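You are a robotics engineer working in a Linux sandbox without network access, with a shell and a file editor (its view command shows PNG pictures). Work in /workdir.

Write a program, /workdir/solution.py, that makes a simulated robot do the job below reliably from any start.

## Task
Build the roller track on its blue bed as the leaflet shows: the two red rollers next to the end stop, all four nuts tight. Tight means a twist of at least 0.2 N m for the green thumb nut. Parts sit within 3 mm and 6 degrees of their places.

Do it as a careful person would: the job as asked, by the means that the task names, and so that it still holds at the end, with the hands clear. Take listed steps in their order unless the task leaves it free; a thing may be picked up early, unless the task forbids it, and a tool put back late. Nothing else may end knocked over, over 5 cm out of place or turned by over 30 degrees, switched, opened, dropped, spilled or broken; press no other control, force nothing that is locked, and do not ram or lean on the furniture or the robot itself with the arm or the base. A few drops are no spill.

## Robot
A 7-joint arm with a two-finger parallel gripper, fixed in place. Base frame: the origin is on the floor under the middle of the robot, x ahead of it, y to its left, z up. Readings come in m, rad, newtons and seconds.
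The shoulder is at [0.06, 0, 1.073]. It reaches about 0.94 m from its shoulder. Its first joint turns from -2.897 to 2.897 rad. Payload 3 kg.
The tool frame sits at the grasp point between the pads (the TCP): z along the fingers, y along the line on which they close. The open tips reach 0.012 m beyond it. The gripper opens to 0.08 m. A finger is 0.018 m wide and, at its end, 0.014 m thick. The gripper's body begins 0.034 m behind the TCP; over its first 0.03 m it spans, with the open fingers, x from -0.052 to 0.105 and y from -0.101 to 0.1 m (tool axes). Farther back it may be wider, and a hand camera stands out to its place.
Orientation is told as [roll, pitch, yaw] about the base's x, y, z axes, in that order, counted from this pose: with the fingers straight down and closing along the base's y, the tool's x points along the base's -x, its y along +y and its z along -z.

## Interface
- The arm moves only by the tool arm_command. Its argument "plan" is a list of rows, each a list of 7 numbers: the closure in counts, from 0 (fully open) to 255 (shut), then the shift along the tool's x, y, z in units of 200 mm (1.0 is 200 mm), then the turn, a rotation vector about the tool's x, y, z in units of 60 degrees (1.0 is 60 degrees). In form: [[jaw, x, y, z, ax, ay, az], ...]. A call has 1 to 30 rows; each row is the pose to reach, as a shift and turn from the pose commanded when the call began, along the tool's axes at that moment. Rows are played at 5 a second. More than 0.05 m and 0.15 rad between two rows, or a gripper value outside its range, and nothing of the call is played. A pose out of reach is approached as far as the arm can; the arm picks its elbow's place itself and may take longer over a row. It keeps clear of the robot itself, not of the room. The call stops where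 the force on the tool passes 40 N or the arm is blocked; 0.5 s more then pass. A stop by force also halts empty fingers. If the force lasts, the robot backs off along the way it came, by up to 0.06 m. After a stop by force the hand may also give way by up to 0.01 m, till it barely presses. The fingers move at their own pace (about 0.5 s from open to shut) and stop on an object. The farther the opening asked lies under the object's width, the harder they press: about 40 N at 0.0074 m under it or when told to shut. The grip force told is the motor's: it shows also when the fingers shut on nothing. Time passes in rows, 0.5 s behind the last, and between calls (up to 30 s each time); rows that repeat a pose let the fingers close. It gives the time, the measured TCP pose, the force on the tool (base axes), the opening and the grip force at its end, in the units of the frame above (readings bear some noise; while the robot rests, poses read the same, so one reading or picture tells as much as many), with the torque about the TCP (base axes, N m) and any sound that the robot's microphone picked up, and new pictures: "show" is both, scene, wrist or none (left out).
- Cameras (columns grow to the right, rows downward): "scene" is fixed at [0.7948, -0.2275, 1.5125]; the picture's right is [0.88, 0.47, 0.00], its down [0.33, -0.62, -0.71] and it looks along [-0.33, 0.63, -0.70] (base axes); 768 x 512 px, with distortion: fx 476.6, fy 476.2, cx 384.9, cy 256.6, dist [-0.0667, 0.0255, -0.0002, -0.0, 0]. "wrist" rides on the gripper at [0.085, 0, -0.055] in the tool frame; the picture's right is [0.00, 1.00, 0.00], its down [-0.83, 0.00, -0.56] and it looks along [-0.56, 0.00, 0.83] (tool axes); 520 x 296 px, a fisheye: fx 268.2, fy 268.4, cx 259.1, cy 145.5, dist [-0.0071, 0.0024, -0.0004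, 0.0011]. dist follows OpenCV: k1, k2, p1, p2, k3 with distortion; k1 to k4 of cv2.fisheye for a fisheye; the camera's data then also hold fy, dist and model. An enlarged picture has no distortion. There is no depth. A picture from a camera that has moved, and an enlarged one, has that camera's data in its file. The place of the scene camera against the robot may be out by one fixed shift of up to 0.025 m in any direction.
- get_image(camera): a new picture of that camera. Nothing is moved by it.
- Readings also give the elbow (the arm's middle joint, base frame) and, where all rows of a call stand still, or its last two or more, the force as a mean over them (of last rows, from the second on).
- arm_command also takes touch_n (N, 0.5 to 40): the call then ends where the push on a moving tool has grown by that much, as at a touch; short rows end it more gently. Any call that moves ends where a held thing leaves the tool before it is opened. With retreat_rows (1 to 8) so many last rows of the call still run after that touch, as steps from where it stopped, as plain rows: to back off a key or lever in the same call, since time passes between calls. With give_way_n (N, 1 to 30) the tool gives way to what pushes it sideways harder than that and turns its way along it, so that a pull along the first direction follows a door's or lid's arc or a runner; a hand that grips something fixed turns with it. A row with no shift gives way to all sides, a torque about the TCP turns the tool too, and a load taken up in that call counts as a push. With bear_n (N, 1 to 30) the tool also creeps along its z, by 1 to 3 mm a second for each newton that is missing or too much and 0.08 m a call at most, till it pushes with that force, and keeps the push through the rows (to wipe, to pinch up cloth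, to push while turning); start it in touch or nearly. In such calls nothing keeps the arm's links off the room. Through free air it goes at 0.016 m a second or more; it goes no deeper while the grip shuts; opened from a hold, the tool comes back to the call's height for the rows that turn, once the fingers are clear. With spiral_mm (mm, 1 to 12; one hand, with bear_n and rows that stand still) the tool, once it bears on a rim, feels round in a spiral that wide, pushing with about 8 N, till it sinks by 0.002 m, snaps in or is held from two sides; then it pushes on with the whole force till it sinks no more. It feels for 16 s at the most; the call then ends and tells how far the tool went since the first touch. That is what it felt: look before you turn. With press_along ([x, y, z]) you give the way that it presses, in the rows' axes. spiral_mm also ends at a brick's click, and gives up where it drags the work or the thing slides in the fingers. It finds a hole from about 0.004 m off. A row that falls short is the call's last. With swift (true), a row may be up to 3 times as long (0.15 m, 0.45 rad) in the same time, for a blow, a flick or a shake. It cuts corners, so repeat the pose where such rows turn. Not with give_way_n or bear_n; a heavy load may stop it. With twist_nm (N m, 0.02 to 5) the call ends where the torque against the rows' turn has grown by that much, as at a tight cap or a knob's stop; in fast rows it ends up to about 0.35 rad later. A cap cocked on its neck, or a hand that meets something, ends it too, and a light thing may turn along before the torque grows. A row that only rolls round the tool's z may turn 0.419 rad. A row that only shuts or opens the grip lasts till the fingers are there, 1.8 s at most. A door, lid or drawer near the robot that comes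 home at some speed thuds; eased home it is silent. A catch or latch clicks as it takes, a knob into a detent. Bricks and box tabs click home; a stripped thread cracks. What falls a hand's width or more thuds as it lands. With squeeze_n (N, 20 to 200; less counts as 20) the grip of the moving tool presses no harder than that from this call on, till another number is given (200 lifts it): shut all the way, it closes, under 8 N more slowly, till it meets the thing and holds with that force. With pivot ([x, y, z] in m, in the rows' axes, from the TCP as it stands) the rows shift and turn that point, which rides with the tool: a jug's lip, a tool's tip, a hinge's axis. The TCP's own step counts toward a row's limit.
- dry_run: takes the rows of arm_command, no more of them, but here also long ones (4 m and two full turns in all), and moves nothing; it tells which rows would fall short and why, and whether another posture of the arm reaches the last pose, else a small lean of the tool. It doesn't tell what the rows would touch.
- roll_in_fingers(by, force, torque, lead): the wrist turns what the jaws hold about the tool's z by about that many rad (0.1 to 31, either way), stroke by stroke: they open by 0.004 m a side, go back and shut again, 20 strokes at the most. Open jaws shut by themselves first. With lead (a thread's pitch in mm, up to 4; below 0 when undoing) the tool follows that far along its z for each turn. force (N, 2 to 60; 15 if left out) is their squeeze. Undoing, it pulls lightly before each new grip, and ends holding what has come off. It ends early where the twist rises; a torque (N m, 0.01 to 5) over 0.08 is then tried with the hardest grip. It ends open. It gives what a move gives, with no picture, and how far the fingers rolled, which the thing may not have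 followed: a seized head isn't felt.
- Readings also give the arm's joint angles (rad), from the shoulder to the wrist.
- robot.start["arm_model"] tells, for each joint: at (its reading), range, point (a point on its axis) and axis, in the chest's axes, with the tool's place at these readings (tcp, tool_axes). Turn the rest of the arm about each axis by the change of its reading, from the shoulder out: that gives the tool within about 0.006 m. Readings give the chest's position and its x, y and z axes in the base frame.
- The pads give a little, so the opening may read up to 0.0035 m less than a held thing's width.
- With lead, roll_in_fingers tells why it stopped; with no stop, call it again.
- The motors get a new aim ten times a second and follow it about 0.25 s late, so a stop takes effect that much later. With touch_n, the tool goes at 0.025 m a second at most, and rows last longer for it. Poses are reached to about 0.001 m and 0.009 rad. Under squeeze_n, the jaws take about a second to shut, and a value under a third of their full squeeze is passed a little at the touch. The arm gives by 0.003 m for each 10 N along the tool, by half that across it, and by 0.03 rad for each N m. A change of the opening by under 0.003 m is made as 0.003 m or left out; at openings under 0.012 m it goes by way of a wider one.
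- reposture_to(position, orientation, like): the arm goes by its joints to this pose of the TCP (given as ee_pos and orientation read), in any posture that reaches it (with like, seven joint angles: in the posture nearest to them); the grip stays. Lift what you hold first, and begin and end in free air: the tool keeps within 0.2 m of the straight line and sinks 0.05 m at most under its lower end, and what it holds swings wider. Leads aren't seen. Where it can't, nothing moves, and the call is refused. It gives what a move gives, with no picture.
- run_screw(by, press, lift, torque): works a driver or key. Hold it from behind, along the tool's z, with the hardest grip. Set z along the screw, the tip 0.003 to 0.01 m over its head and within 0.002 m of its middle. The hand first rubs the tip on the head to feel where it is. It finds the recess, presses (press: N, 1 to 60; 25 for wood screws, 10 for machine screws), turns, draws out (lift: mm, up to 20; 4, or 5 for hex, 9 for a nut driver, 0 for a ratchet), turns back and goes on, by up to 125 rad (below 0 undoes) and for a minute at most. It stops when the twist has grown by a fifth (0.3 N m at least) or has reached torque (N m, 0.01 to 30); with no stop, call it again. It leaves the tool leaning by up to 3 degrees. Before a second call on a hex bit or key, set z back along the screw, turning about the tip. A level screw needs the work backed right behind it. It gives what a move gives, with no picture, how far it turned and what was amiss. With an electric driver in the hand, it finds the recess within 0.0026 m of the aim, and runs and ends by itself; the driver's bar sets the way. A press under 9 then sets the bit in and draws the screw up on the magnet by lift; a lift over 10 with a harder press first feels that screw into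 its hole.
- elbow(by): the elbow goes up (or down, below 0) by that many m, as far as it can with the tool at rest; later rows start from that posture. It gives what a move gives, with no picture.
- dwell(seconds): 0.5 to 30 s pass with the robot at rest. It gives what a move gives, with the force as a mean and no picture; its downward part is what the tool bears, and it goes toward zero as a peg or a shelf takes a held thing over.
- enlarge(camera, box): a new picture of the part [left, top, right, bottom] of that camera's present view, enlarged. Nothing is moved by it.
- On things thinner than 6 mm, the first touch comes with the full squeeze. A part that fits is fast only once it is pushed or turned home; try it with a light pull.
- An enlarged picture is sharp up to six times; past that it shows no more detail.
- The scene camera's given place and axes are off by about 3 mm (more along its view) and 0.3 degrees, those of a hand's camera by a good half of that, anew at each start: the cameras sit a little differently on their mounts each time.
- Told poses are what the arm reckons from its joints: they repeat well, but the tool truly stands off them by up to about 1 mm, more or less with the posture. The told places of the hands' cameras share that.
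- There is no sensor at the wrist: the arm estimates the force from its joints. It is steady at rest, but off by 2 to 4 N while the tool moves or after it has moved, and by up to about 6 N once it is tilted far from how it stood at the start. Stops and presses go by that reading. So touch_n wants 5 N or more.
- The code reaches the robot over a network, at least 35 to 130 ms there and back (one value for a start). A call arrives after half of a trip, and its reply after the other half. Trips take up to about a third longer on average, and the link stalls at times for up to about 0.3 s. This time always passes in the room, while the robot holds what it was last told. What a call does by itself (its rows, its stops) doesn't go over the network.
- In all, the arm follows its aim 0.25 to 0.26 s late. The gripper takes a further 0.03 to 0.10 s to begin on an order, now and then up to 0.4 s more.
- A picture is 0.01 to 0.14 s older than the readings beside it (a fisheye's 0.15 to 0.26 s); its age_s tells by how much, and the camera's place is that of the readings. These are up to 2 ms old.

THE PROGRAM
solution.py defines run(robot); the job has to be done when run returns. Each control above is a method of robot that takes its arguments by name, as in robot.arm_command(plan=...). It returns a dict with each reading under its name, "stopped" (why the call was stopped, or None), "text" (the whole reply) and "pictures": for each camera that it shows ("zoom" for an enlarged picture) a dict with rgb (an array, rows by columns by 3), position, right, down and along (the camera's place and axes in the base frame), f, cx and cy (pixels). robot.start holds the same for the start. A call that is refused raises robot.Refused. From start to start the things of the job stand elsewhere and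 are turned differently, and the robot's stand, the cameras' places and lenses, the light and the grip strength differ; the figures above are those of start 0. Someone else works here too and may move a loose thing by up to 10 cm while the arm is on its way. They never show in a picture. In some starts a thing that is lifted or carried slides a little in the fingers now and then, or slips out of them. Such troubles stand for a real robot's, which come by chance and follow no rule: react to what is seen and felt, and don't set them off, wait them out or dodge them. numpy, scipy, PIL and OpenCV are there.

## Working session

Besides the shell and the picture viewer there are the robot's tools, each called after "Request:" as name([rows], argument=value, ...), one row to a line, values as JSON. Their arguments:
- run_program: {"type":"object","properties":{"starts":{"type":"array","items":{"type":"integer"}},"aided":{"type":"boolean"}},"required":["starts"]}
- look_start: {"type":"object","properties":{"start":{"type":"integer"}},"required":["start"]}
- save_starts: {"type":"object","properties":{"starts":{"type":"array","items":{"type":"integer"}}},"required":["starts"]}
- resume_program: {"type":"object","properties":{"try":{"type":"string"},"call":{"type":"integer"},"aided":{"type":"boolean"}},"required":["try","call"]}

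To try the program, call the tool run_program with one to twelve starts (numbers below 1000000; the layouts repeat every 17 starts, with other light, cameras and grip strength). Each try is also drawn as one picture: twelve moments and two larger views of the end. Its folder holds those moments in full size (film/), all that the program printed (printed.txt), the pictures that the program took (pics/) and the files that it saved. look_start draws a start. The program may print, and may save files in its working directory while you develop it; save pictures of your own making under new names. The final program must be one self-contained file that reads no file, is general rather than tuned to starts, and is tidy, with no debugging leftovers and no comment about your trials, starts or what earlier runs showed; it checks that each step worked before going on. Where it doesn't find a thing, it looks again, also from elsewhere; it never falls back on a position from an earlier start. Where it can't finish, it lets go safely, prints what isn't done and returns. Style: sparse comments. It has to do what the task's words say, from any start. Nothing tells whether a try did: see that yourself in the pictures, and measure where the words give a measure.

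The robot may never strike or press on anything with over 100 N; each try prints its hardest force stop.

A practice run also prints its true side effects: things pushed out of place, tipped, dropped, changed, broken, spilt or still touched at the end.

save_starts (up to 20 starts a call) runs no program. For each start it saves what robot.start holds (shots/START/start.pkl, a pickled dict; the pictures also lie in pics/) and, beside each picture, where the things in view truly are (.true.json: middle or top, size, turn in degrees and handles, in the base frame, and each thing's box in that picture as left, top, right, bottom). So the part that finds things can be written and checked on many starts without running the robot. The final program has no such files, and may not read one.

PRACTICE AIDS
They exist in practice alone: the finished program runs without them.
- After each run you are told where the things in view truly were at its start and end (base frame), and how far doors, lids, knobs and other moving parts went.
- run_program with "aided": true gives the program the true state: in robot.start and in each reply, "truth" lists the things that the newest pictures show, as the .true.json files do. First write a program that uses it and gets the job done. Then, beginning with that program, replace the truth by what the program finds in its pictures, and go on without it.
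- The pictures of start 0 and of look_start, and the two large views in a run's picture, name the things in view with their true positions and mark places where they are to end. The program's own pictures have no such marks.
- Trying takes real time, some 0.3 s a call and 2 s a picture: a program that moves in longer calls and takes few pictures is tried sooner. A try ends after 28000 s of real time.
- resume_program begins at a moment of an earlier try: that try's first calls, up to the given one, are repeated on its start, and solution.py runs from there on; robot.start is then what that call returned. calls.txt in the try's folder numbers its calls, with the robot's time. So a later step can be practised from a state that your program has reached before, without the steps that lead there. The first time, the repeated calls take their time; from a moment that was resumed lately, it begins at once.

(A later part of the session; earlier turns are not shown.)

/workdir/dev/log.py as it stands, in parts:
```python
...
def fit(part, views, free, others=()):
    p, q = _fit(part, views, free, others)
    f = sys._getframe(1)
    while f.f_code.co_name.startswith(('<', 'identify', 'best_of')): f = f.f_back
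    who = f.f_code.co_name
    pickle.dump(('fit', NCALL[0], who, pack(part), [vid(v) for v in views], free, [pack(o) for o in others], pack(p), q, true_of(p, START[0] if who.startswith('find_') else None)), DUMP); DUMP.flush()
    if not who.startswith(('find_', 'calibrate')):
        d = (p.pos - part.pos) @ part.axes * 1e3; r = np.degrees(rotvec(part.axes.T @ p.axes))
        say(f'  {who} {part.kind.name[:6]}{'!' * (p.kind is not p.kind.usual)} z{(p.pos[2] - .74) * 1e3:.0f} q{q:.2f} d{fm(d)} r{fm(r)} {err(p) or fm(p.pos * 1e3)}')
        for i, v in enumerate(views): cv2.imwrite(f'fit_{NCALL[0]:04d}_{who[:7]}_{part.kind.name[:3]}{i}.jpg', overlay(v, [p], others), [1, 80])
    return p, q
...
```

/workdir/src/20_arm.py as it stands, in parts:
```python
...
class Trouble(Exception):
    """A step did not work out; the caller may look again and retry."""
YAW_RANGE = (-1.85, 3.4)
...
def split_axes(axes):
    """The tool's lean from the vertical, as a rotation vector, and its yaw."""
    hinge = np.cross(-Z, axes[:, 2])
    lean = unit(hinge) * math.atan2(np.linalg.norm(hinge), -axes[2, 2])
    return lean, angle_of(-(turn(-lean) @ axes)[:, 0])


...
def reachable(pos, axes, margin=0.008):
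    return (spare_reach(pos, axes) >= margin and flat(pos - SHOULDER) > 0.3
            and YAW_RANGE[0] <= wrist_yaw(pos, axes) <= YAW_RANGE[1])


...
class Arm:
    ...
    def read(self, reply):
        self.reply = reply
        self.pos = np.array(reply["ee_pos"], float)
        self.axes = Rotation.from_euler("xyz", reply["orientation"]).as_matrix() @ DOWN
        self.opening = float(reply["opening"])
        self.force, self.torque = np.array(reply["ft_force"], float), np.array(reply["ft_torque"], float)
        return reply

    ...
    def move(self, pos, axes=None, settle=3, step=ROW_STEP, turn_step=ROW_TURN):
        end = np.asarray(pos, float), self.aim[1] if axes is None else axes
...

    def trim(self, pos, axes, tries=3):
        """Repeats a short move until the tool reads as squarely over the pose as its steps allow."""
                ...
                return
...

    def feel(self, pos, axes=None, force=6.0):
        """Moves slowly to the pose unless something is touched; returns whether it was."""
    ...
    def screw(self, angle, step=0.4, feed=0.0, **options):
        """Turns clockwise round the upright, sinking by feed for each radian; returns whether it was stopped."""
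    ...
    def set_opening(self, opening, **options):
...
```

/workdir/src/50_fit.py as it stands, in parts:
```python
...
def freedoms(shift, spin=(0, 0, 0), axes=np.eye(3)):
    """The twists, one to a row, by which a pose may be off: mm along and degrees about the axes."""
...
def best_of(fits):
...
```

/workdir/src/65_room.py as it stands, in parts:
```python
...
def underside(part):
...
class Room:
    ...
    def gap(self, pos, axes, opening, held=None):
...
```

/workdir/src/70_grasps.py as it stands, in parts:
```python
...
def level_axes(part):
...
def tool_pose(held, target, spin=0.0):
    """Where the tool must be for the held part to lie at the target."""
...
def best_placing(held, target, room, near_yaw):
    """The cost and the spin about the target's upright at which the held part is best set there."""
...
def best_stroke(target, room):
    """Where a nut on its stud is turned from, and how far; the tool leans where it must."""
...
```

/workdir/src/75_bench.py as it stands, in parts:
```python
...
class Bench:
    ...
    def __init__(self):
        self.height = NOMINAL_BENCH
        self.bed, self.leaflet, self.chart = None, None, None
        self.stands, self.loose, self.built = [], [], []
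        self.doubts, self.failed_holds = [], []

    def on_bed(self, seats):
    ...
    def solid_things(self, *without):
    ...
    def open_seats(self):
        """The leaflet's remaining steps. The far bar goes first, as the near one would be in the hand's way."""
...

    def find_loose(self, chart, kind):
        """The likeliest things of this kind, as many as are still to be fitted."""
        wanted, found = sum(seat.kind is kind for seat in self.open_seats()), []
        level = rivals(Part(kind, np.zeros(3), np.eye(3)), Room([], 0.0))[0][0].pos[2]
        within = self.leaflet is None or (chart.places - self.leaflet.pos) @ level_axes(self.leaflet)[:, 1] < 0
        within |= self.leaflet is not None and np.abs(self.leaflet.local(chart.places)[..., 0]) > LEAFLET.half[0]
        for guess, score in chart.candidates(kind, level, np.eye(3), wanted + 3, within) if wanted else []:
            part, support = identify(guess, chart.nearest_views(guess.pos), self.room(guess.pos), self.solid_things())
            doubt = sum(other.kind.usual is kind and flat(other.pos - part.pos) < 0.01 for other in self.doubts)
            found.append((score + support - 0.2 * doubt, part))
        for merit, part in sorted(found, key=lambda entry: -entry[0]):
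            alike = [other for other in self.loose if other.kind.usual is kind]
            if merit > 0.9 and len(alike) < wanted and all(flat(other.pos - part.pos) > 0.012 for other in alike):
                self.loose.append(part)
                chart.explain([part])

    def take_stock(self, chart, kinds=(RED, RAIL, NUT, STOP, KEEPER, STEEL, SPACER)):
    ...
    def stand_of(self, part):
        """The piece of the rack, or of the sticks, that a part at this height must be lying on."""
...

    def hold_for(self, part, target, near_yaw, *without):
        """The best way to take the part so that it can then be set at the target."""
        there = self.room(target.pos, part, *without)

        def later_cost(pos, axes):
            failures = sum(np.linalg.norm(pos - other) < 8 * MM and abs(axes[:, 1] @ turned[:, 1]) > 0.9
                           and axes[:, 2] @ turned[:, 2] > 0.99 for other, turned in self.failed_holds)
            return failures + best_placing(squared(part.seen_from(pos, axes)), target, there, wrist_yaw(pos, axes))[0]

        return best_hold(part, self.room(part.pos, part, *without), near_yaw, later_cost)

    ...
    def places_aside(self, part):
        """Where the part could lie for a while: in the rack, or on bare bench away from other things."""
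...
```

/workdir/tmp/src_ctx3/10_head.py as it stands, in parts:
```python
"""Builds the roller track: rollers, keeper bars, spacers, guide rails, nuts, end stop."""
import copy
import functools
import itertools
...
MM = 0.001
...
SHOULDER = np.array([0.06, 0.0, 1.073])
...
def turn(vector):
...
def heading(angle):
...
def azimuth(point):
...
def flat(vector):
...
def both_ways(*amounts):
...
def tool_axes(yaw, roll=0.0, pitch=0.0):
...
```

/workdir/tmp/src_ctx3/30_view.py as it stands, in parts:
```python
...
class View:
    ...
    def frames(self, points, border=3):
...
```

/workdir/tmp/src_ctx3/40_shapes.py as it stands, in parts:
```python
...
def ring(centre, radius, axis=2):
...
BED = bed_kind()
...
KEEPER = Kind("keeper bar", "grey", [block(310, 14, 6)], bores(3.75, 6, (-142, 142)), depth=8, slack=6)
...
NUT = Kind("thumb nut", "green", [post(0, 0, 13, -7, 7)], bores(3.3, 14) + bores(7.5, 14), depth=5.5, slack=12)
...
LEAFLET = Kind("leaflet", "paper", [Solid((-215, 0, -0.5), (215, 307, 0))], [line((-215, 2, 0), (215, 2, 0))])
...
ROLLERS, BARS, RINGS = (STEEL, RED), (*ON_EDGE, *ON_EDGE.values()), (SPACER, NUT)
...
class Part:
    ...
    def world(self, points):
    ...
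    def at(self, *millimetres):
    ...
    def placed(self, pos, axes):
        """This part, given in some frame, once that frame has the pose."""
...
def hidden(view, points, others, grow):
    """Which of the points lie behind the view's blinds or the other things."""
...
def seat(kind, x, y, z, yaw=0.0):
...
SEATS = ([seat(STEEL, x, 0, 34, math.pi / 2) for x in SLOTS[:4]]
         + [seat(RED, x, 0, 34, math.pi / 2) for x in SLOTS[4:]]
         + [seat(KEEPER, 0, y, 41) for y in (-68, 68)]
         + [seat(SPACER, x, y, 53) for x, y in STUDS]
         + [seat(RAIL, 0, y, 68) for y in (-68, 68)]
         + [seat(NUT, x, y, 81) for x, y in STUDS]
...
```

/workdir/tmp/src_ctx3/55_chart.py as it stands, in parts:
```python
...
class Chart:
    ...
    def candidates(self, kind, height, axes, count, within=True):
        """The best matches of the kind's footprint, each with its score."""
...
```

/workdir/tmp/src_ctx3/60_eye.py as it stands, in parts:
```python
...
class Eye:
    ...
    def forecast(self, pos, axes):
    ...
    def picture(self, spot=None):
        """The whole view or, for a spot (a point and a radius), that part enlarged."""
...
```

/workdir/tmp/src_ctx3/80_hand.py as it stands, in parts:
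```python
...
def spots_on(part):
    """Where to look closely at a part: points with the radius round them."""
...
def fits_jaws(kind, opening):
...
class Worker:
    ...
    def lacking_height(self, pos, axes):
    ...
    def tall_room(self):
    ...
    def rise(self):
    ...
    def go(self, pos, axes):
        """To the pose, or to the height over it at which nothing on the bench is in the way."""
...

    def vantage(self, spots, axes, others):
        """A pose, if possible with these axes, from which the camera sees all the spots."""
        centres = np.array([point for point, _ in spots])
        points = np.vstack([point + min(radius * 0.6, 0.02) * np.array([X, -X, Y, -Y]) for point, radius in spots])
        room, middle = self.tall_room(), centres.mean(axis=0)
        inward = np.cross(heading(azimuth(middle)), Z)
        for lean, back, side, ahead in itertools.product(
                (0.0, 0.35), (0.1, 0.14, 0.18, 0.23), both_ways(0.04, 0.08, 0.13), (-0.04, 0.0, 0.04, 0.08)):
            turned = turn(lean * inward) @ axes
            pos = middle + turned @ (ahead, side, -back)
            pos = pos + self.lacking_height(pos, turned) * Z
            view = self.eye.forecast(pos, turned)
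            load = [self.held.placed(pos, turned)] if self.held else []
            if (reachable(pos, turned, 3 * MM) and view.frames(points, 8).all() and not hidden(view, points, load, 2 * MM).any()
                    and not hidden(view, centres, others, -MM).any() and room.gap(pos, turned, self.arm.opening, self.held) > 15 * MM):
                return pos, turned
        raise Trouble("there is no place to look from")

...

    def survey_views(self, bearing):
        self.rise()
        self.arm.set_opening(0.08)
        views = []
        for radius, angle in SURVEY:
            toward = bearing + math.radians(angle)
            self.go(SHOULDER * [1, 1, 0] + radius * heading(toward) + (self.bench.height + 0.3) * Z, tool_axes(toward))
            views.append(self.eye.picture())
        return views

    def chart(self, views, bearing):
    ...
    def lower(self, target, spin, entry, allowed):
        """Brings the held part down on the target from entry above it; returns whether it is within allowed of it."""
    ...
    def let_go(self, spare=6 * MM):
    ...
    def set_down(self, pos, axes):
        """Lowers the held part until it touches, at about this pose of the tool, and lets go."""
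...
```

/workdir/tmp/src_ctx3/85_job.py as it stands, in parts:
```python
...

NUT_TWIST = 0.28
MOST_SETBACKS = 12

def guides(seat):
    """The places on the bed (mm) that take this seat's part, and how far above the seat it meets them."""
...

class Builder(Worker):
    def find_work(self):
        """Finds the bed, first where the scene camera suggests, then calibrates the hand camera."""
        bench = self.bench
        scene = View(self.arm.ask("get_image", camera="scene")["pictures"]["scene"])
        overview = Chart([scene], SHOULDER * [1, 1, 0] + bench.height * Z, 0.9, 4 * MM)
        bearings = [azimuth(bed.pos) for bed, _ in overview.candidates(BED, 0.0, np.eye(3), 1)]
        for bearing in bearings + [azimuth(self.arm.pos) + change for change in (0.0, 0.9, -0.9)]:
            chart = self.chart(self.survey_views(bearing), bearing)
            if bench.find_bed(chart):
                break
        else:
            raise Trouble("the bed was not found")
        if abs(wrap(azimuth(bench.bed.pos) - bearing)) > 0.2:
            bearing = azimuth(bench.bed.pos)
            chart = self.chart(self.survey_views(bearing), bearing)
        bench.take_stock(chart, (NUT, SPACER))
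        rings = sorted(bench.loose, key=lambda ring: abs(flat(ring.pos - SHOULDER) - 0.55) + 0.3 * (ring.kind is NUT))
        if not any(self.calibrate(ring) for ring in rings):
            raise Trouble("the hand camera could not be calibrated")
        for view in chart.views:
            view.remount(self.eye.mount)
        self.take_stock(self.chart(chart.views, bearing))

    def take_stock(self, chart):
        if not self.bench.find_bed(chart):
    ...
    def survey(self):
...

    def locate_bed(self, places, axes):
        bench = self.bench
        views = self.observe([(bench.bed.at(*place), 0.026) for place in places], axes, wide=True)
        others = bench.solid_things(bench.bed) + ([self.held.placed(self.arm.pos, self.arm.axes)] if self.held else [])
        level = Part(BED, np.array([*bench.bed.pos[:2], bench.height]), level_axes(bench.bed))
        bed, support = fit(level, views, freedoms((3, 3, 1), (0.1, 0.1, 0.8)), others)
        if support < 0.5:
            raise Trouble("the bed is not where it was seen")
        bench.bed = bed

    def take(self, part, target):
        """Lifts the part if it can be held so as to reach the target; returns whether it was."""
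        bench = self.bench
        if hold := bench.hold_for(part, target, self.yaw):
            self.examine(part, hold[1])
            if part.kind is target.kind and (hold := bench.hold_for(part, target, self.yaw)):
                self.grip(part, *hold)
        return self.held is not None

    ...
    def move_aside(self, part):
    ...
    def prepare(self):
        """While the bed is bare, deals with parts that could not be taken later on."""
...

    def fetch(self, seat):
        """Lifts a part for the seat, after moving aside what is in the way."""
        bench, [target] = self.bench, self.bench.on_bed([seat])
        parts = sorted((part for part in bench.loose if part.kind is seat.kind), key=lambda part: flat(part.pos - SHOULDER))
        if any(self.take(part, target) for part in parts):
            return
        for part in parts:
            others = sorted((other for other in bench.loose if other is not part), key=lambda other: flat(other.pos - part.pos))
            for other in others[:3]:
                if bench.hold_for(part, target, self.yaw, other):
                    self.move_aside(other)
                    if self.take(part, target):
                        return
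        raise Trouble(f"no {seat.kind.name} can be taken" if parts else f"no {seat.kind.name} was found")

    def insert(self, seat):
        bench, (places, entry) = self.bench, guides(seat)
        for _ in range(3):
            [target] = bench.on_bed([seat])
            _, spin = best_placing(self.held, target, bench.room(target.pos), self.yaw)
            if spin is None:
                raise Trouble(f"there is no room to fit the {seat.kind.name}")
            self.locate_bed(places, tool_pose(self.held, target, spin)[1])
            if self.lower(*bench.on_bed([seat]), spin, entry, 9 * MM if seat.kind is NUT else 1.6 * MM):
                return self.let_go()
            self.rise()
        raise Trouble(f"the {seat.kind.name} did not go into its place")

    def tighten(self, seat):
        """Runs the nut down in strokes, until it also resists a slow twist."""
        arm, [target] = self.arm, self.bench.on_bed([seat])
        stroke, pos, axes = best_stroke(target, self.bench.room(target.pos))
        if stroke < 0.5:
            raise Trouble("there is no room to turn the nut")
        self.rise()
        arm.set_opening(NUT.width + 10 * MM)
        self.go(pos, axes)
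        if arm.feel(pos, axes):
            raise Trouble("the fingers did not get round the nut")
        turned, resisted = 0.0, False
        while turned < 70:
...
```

```bash
cd /workdir; python3 - <<'EOF'
def sub(f, a, b, n=1):
    s = open('src/' + f).read(); assert s.count(a) >= 1, (f, a); open('src/' + f, 'w').write(s.replace(a, b, n))
sub('75_bench.py', '''        within = self.leaflet is None or (chart.places - self.leaflet.pos) @ level_axes(self.leaflet)[:, 1] < 0
        within |= self.leaflet is not None and np.abs(self.leaflet.local(chart.places)[..., 0]) > LEAFLET.half[0]
        for guess, score in chart.candidates(kind, level, np.eye(3), wanted + 3, within) if wanted else []:''',
'''        for guess, score in chart.candidates(kind, level, np.eye(3), wanted + 3, self.in_sight(chart.places)) if wanted else []:''')
sub('75_bench.py', '''    def find_loose(self, chart, kind):''', '''    def in_sight(self, places):
        """Which places on the bench do not lie behind the leaflet."""
        local = self.leaflet.local(places) if self.leaflet else np.zeros_like(places)
        return (np.abs(local[..., 0]) > LEAFLET.half[0]) | (local[..., 1] < 0.01)

    def find_loose(self, chart, kind):''')
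sub('75_bench.py', '''        self.doubts, self.failed_holds = [], []
''', '''        self.doubts, self.failed_holds = [], []
''')
sub('75_bench.py', '''    def hold_for(self, part, target, near_yaw, *without):''', '''    def note_astray(self, part):
        others = [other for other in self.loose if other.kind is not part.kind or flat(other.pos - part.pos) > 0.03]
        self.loose = others + [part]

    def supply(self, kind):
        """The loose parts of a kind: first those that lie on other things or beside their stand, then the nearest."""
        def order(part):
            return bool(self.stand_of(part)), underside(part) < self.height + 4 * MM, flat(part.pos - SHOULDER)
        return sorted((part for part in self.loose if part.kind is kind), key=order)

    def hold_for(self, part, target, near_yaw, *without):''')
s = open('src/80_hand.py').read()
a, b = s.index('    def vantage('), s.index('    def survey_views(')
s = s[:a] + '''    def vantage(self, spots, axes, others, slanted):
        """A pose, if possible with these axes, from which the camera sees all the spots."""
        centres = np.array([point for point, _ in spots])
        points = np.vstack([point + min(radius * 0.6, 0.02) * np.array([X, -X, Y, -Y]) for point, radius in spots])
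        room, middle = self.tall_room(), centres.mean(axis=0)
        inward = np.cross(heading(azimuth(middle)), Z)
        for spin, lean, back, side, ahead in itertools.product(
                both_ways(0.8, 1.6, 2.4), (0.0, 0.35), (0.1, 0.14, 0.18, 0.23), both_ways(0.04, 0.08, 0.13),
                (0.04, 0.0, 0.08, -0.04) if slanted else (-0.04, 0.0, 0.04, 0.08)):
            turned = turn(lean * inward) @ turn(spin * Z) @ axes
            pos = middle + turned @ (ahead, side, -back)
            pos = pos + self.lacking_height(pos, turned) * Z
            view = self.eye.forecast(pos, turned)
            load = [self.held.placed(pos, turned)] if self.held else []
            if (reachable(pos, turned, 3 * MM) and view.frames(points, 8).all() and not hidden(view, points, load, 2 * MM).any()
                    and not hidden(view, centres, others, -MM).any() and room.gap(pos, turned, self.arm.opening, self.held) > 15 * MM):
                return pos, turned
        raise Trouble("there is no place to look from")

    def observe(self, spots, axes, others=(), wide=False, slanted=False):
        if not self.held and self.arm.opening < 0.07:
            self.rise()
            self.arm.set_opening(0.08)
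        self.go(*self.vantage(spots, axes, others, slanted))
        return [self.eye.picture(spot) for spot in spots + [None] * wide]

''' + s[b:]
open('src/80_hand.py', 'w').write(s)

s = open('src/85_job.py').read()
s = s.replace('''NUT_TWIST = 0.28
''', '''NUT_FELT, NUT_TIGHT, NUT_LIMIT = 0.28, 0.26, 0.45
''')
s = s.replace('''class Builder(Worker):
''', '''def sits_at(part, target, above=2.5 * MM):
    """Whether both ends of the part are at the target, or by no more than this above it."""
    ends = np.array([(side * target.kind.extent[0], 0, 0) for side in (-1, 1)])
    misses = target.local(part.world(ends)) - ends
    return max(map(flat, misses)) < 3 * MM and -3 * MM < misses[:, 2].min() and misses[:, 2].max() < above


class Builder(Worker):
    def __init__(self, robot):
        super().__init__(robot)
        self.calibrated, self.tried = False, None

''')
s = s.replace('''        rings = sorted(bench.loose, key=lambda ring: abs(flat(ring.pos - SHOULDER) - 0.55) + 0.3 * (ring.kind is NUT))
''', '''        rings = sorted(filter(is_upright, bench.loose), key=lambda ring: abs(flat(ring.pos - SHOULDER) - 0.55) + 0.3 * (ring.kind is NUT))
''')
s = s.replace('''        self.take_stock(self.chart(chart.views, bearing))

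''', '''        self.calibrated = True
        self.take_stock(self.chart(chart.views, bearing))

''', 1)
a, b = s.index('    def locate_bed('), s.index('    def take(self')
s = s[:a] + '''    def locate_bed(self, views, hiding):
        bench = self.bench
        level = Part(BED, np.array([*bench.bed.pos[:2], bench.height]), level_axes(bench.bed))
        bed, support = fit(level, views, freedoms((3, 3, 1), (0.1, 0.1, 0.8)), bench.solid_things(bench.bed) + [hiding])
        if support < 0.5:
            raise Trouble("the bed is not where it was seen")
        bench.bed = bed

''' + s[b:]
a = s.index('    def fetch(')
s = s[:a] + '''    def fetch(self, seat):
        """Lifts a part for the seat, after moving aside what is in the way."""
        bench, [target] = self.bench, self.bench.on_bed([seat])
        parts = bench.supply(seat.kind)
        if any(self.take(part, target) for part in parts):
            return
        for part in parts:
            others = sorted((other for other in bench.loose if other is not part),
                            key=lambda other: min(flat(other.pos - part.pos), flat(other.pos - target.pos)))
            for other in others[:4]:
                if bench.hold_for(part, target, self.yaw, other):
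                    self.move_aside(other)
                    if self.take(part, target):
                        return
        raise Trouble(f"no {seat.kind.name} can be taken" if parts else f"no {seat.kind.name} was found")

    def insert(self, seat):
        arm, bench, (places, entry) = self.arm, self.bench, guides(seat)
        self.tried = seat
        for _ in range(3):
            [target] = bench.on_bed([seat])
            _, spin = best_placing(self.held, target, bench.room(target.pos), self.yaw)
            if spin is None:
                raise Trouble(f"there is no room to fit the {seat.kind.name}")
            spots = [(bench.bed.at(*place), 0.026) for place in places]
            views = self.observe(spots, tool_pose(self.held, target, spin)[1], wide=True)
            self.locate_bed(views, self.held.placed(arm.pos, arm.axes))
            if self.lower(*bench.on_bed([seat]), spin, entry, NUT_RUN if seat.kind is NUT else 1.6 * MM):
                break
            self.rise()
        else:
            raise Trouble(f"the {seat.kind.name} did not go into its place")
        if seat.kind is KEEPER:
            # Pushed outward against the studs, it cannot come to rest on a roller's end cap.
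            arm.feel(arm.aim[0] + 1.8 * MM * np.sign(seat.pos[1]) * bench.bed.axes[:, 1], force=8.0)
        self.let_go()

    def tighten(self, seat):
        """Runs the nut down in strokes, until it also resists a slow twist."""
        arm, [target] = self.arm, self.bench.on_bed([seat])
        stroke, pos, axes = best_stroke(target, self.bench.room(target.pos))
        if stroke < 0.5:
            raise Trouble("there is no room to turn the nut")
        self.rise()
        arm.set_opening(NUT.width + 10 * MM)
        self.go(pos, axes)
        if arm.feel(pos, axes):
            raise Trouble("the fingers did not get round the nut")
        turned, resisted = 0.0, False
        while turned < 70:
            arm.trim(pos, axes)
            if not fits_jaws(NUT, arm.set_opening(0.0, squeeze_n=32.0)):
                arm.set_opening(NUT.width + 10 * MM)
                raise Trouble("the nut is not on its stud")
            start, proving = self.yaw, resisted
            if proving:
                resisted = arm.screw(0.5, 0.03, twist_nm=NUT_LIMIT)
            else:
                resisted = arm.screw(stroke, feed=MM / math.tau, twist_nm=NUT_FELT)
            loaded = arm.torque[2]
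            arm.set_opening(NUT.width + 10 * MM)
            held_back = abs(loaded - arm.torque[2]) > NUT_TIGHT
            if proving and (resisted or held_back):
                return
            resisted = resisted or held_back
            turned += max(start - self.yaw, 0.5)
            arm.screw(self.yaw - start)
            arm.move(pos, axes)
        raise Trouble("the nut does not get tight")

    def is_filled(self, seat, above=2.5 * MM):
        """Looks at the seat from two sides. A part that is there but not in place is noted as loose."""
        bench, kind, [target] = self.bench, seat.kind, self.bench.on_bed([seat])
        yaw = split_axes(self.arm.axes)[1]
        quarter = math.copysign(math.pi / 2, sum(YAW_RANGE) / 2 - self.yaw)
        views = [view for spin in (0.0, quarter)
                 for view in self.observe(spots_on(target), tool_axes(yaw + spin), wide=True, slanted=bool(spin))]
        self.locate_bed(views, target)
        [target], lengthy = bench.on_bed([seat]), kind not in RINGS

        def seen(lift, shift, tilt):
            free = freedoms((shift, shift, 4), (0, tilt * lengthy, 0.5 * shift * lengthy), target.axes)
            return fit(Part(kind, target.pos + lift * Z, target.axes), views, free, bench.solid_things())

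        part, support = seen(0.0, 1, 1.5)
        if support < 0.6:
            part, support = best_of(seen(lift, 2.5, 3) for lift in np.arange(5 * MM, guides(seat)[1] + 6 * MM, 10 * MM))
        if support >= 0.6 and sits_at(part, target, above):
            return True
        if support >= 0.6 and part.pos[2] > target.pos[2]:
            bench.note_astray(part)
        return False

    def fill(self, seat):
        if not (seat is self.tried and self.is_filled(seat, NUT_RUN if seat.kind is NUT else 2.5 * MM)):
            self.fetch(seat)
            self.insert(seat)
        if seat.kind is NUT:
            self.tighten(seat)
        if not self.is_filled(seat):
            raise Trouble(f"the {seat.kind.name} does not sit in its place")
        self.bench.built.append(seat)

    def unload(self):
        """Sets down what is still in the hand, if possible where it was taken."""
        if self.held and self.arm.opening < 2 * MM:
            self.held = None
        if self.held:
            try:
                self.set_down(*self.source)
            except Trouble:
                if self.held and not any(map(self.put_at, self.bench.places_aside(self.held.placed(*self.source)))):
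                    raise

    def build(self):
        bench, setbacks, unsure = self.bench, 0, False
        while bench.open_seats() and setbacks <= MOST_SETBACKS:
            try:
                self.unload()
                if not self.calibrated:
                    self.find_work()
                elif unsure:
                    self.survey()
                unsure = False
                if not self.tried:
                    self.prepare()
                self.fill(bench.open_seats()[0])
            except Trouble as trouble:
                print(f"Setback: {trouble}.")
                setbacks, unsure = setbacks + 1, True

    def withdraw(self):
        """Leaves the hand empty and clear of the work."""
        with contextlib.suppress(Trouble):
            self.unload()
        with contextlib.suppress(Trouble):
            if self.held:
                self.arm.feel(np.array([*self.arm.pos[:2], self.bench.height]))
                self.let_go()
            self.rise()


def run(robot):
    builder = Builder(robot)
    builder.build()
    builder.withdraw()
    missing = collections.Counter(seat.kind.name for seat in SEATS if seat not in builder.bench.built)
    if missing:
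        print("Not done:", ", ".join(f"{count} x {name}" for name, count in missing.items()))
    else:
        print("The track is built.")
'''
s = s.replace('MOST_SETBACKS = 12', 'NUT_RUN = 9.5 * MM\nMOST_SETBACKS = 12')
open('src/85_job.py', 'w').write(s)
sub('10_head.py', 'import copy\n', 'import collections\nimport contextlib\nimport copy\n')
s = open('dev/log.py').read()
s = s.replace("('<', 'identify', 'best_of')", "('<', 'identify', 'best_of', 'seen')")
open('dev/log.py', 'w').write(s)
EOF
./build.sh dev/log.py; python3 tmp/t9.py 7 2>&1 | tail -30
```

```text
1703 solution.py
7 ste:L10g6 thu:L20g24z9 29s
```

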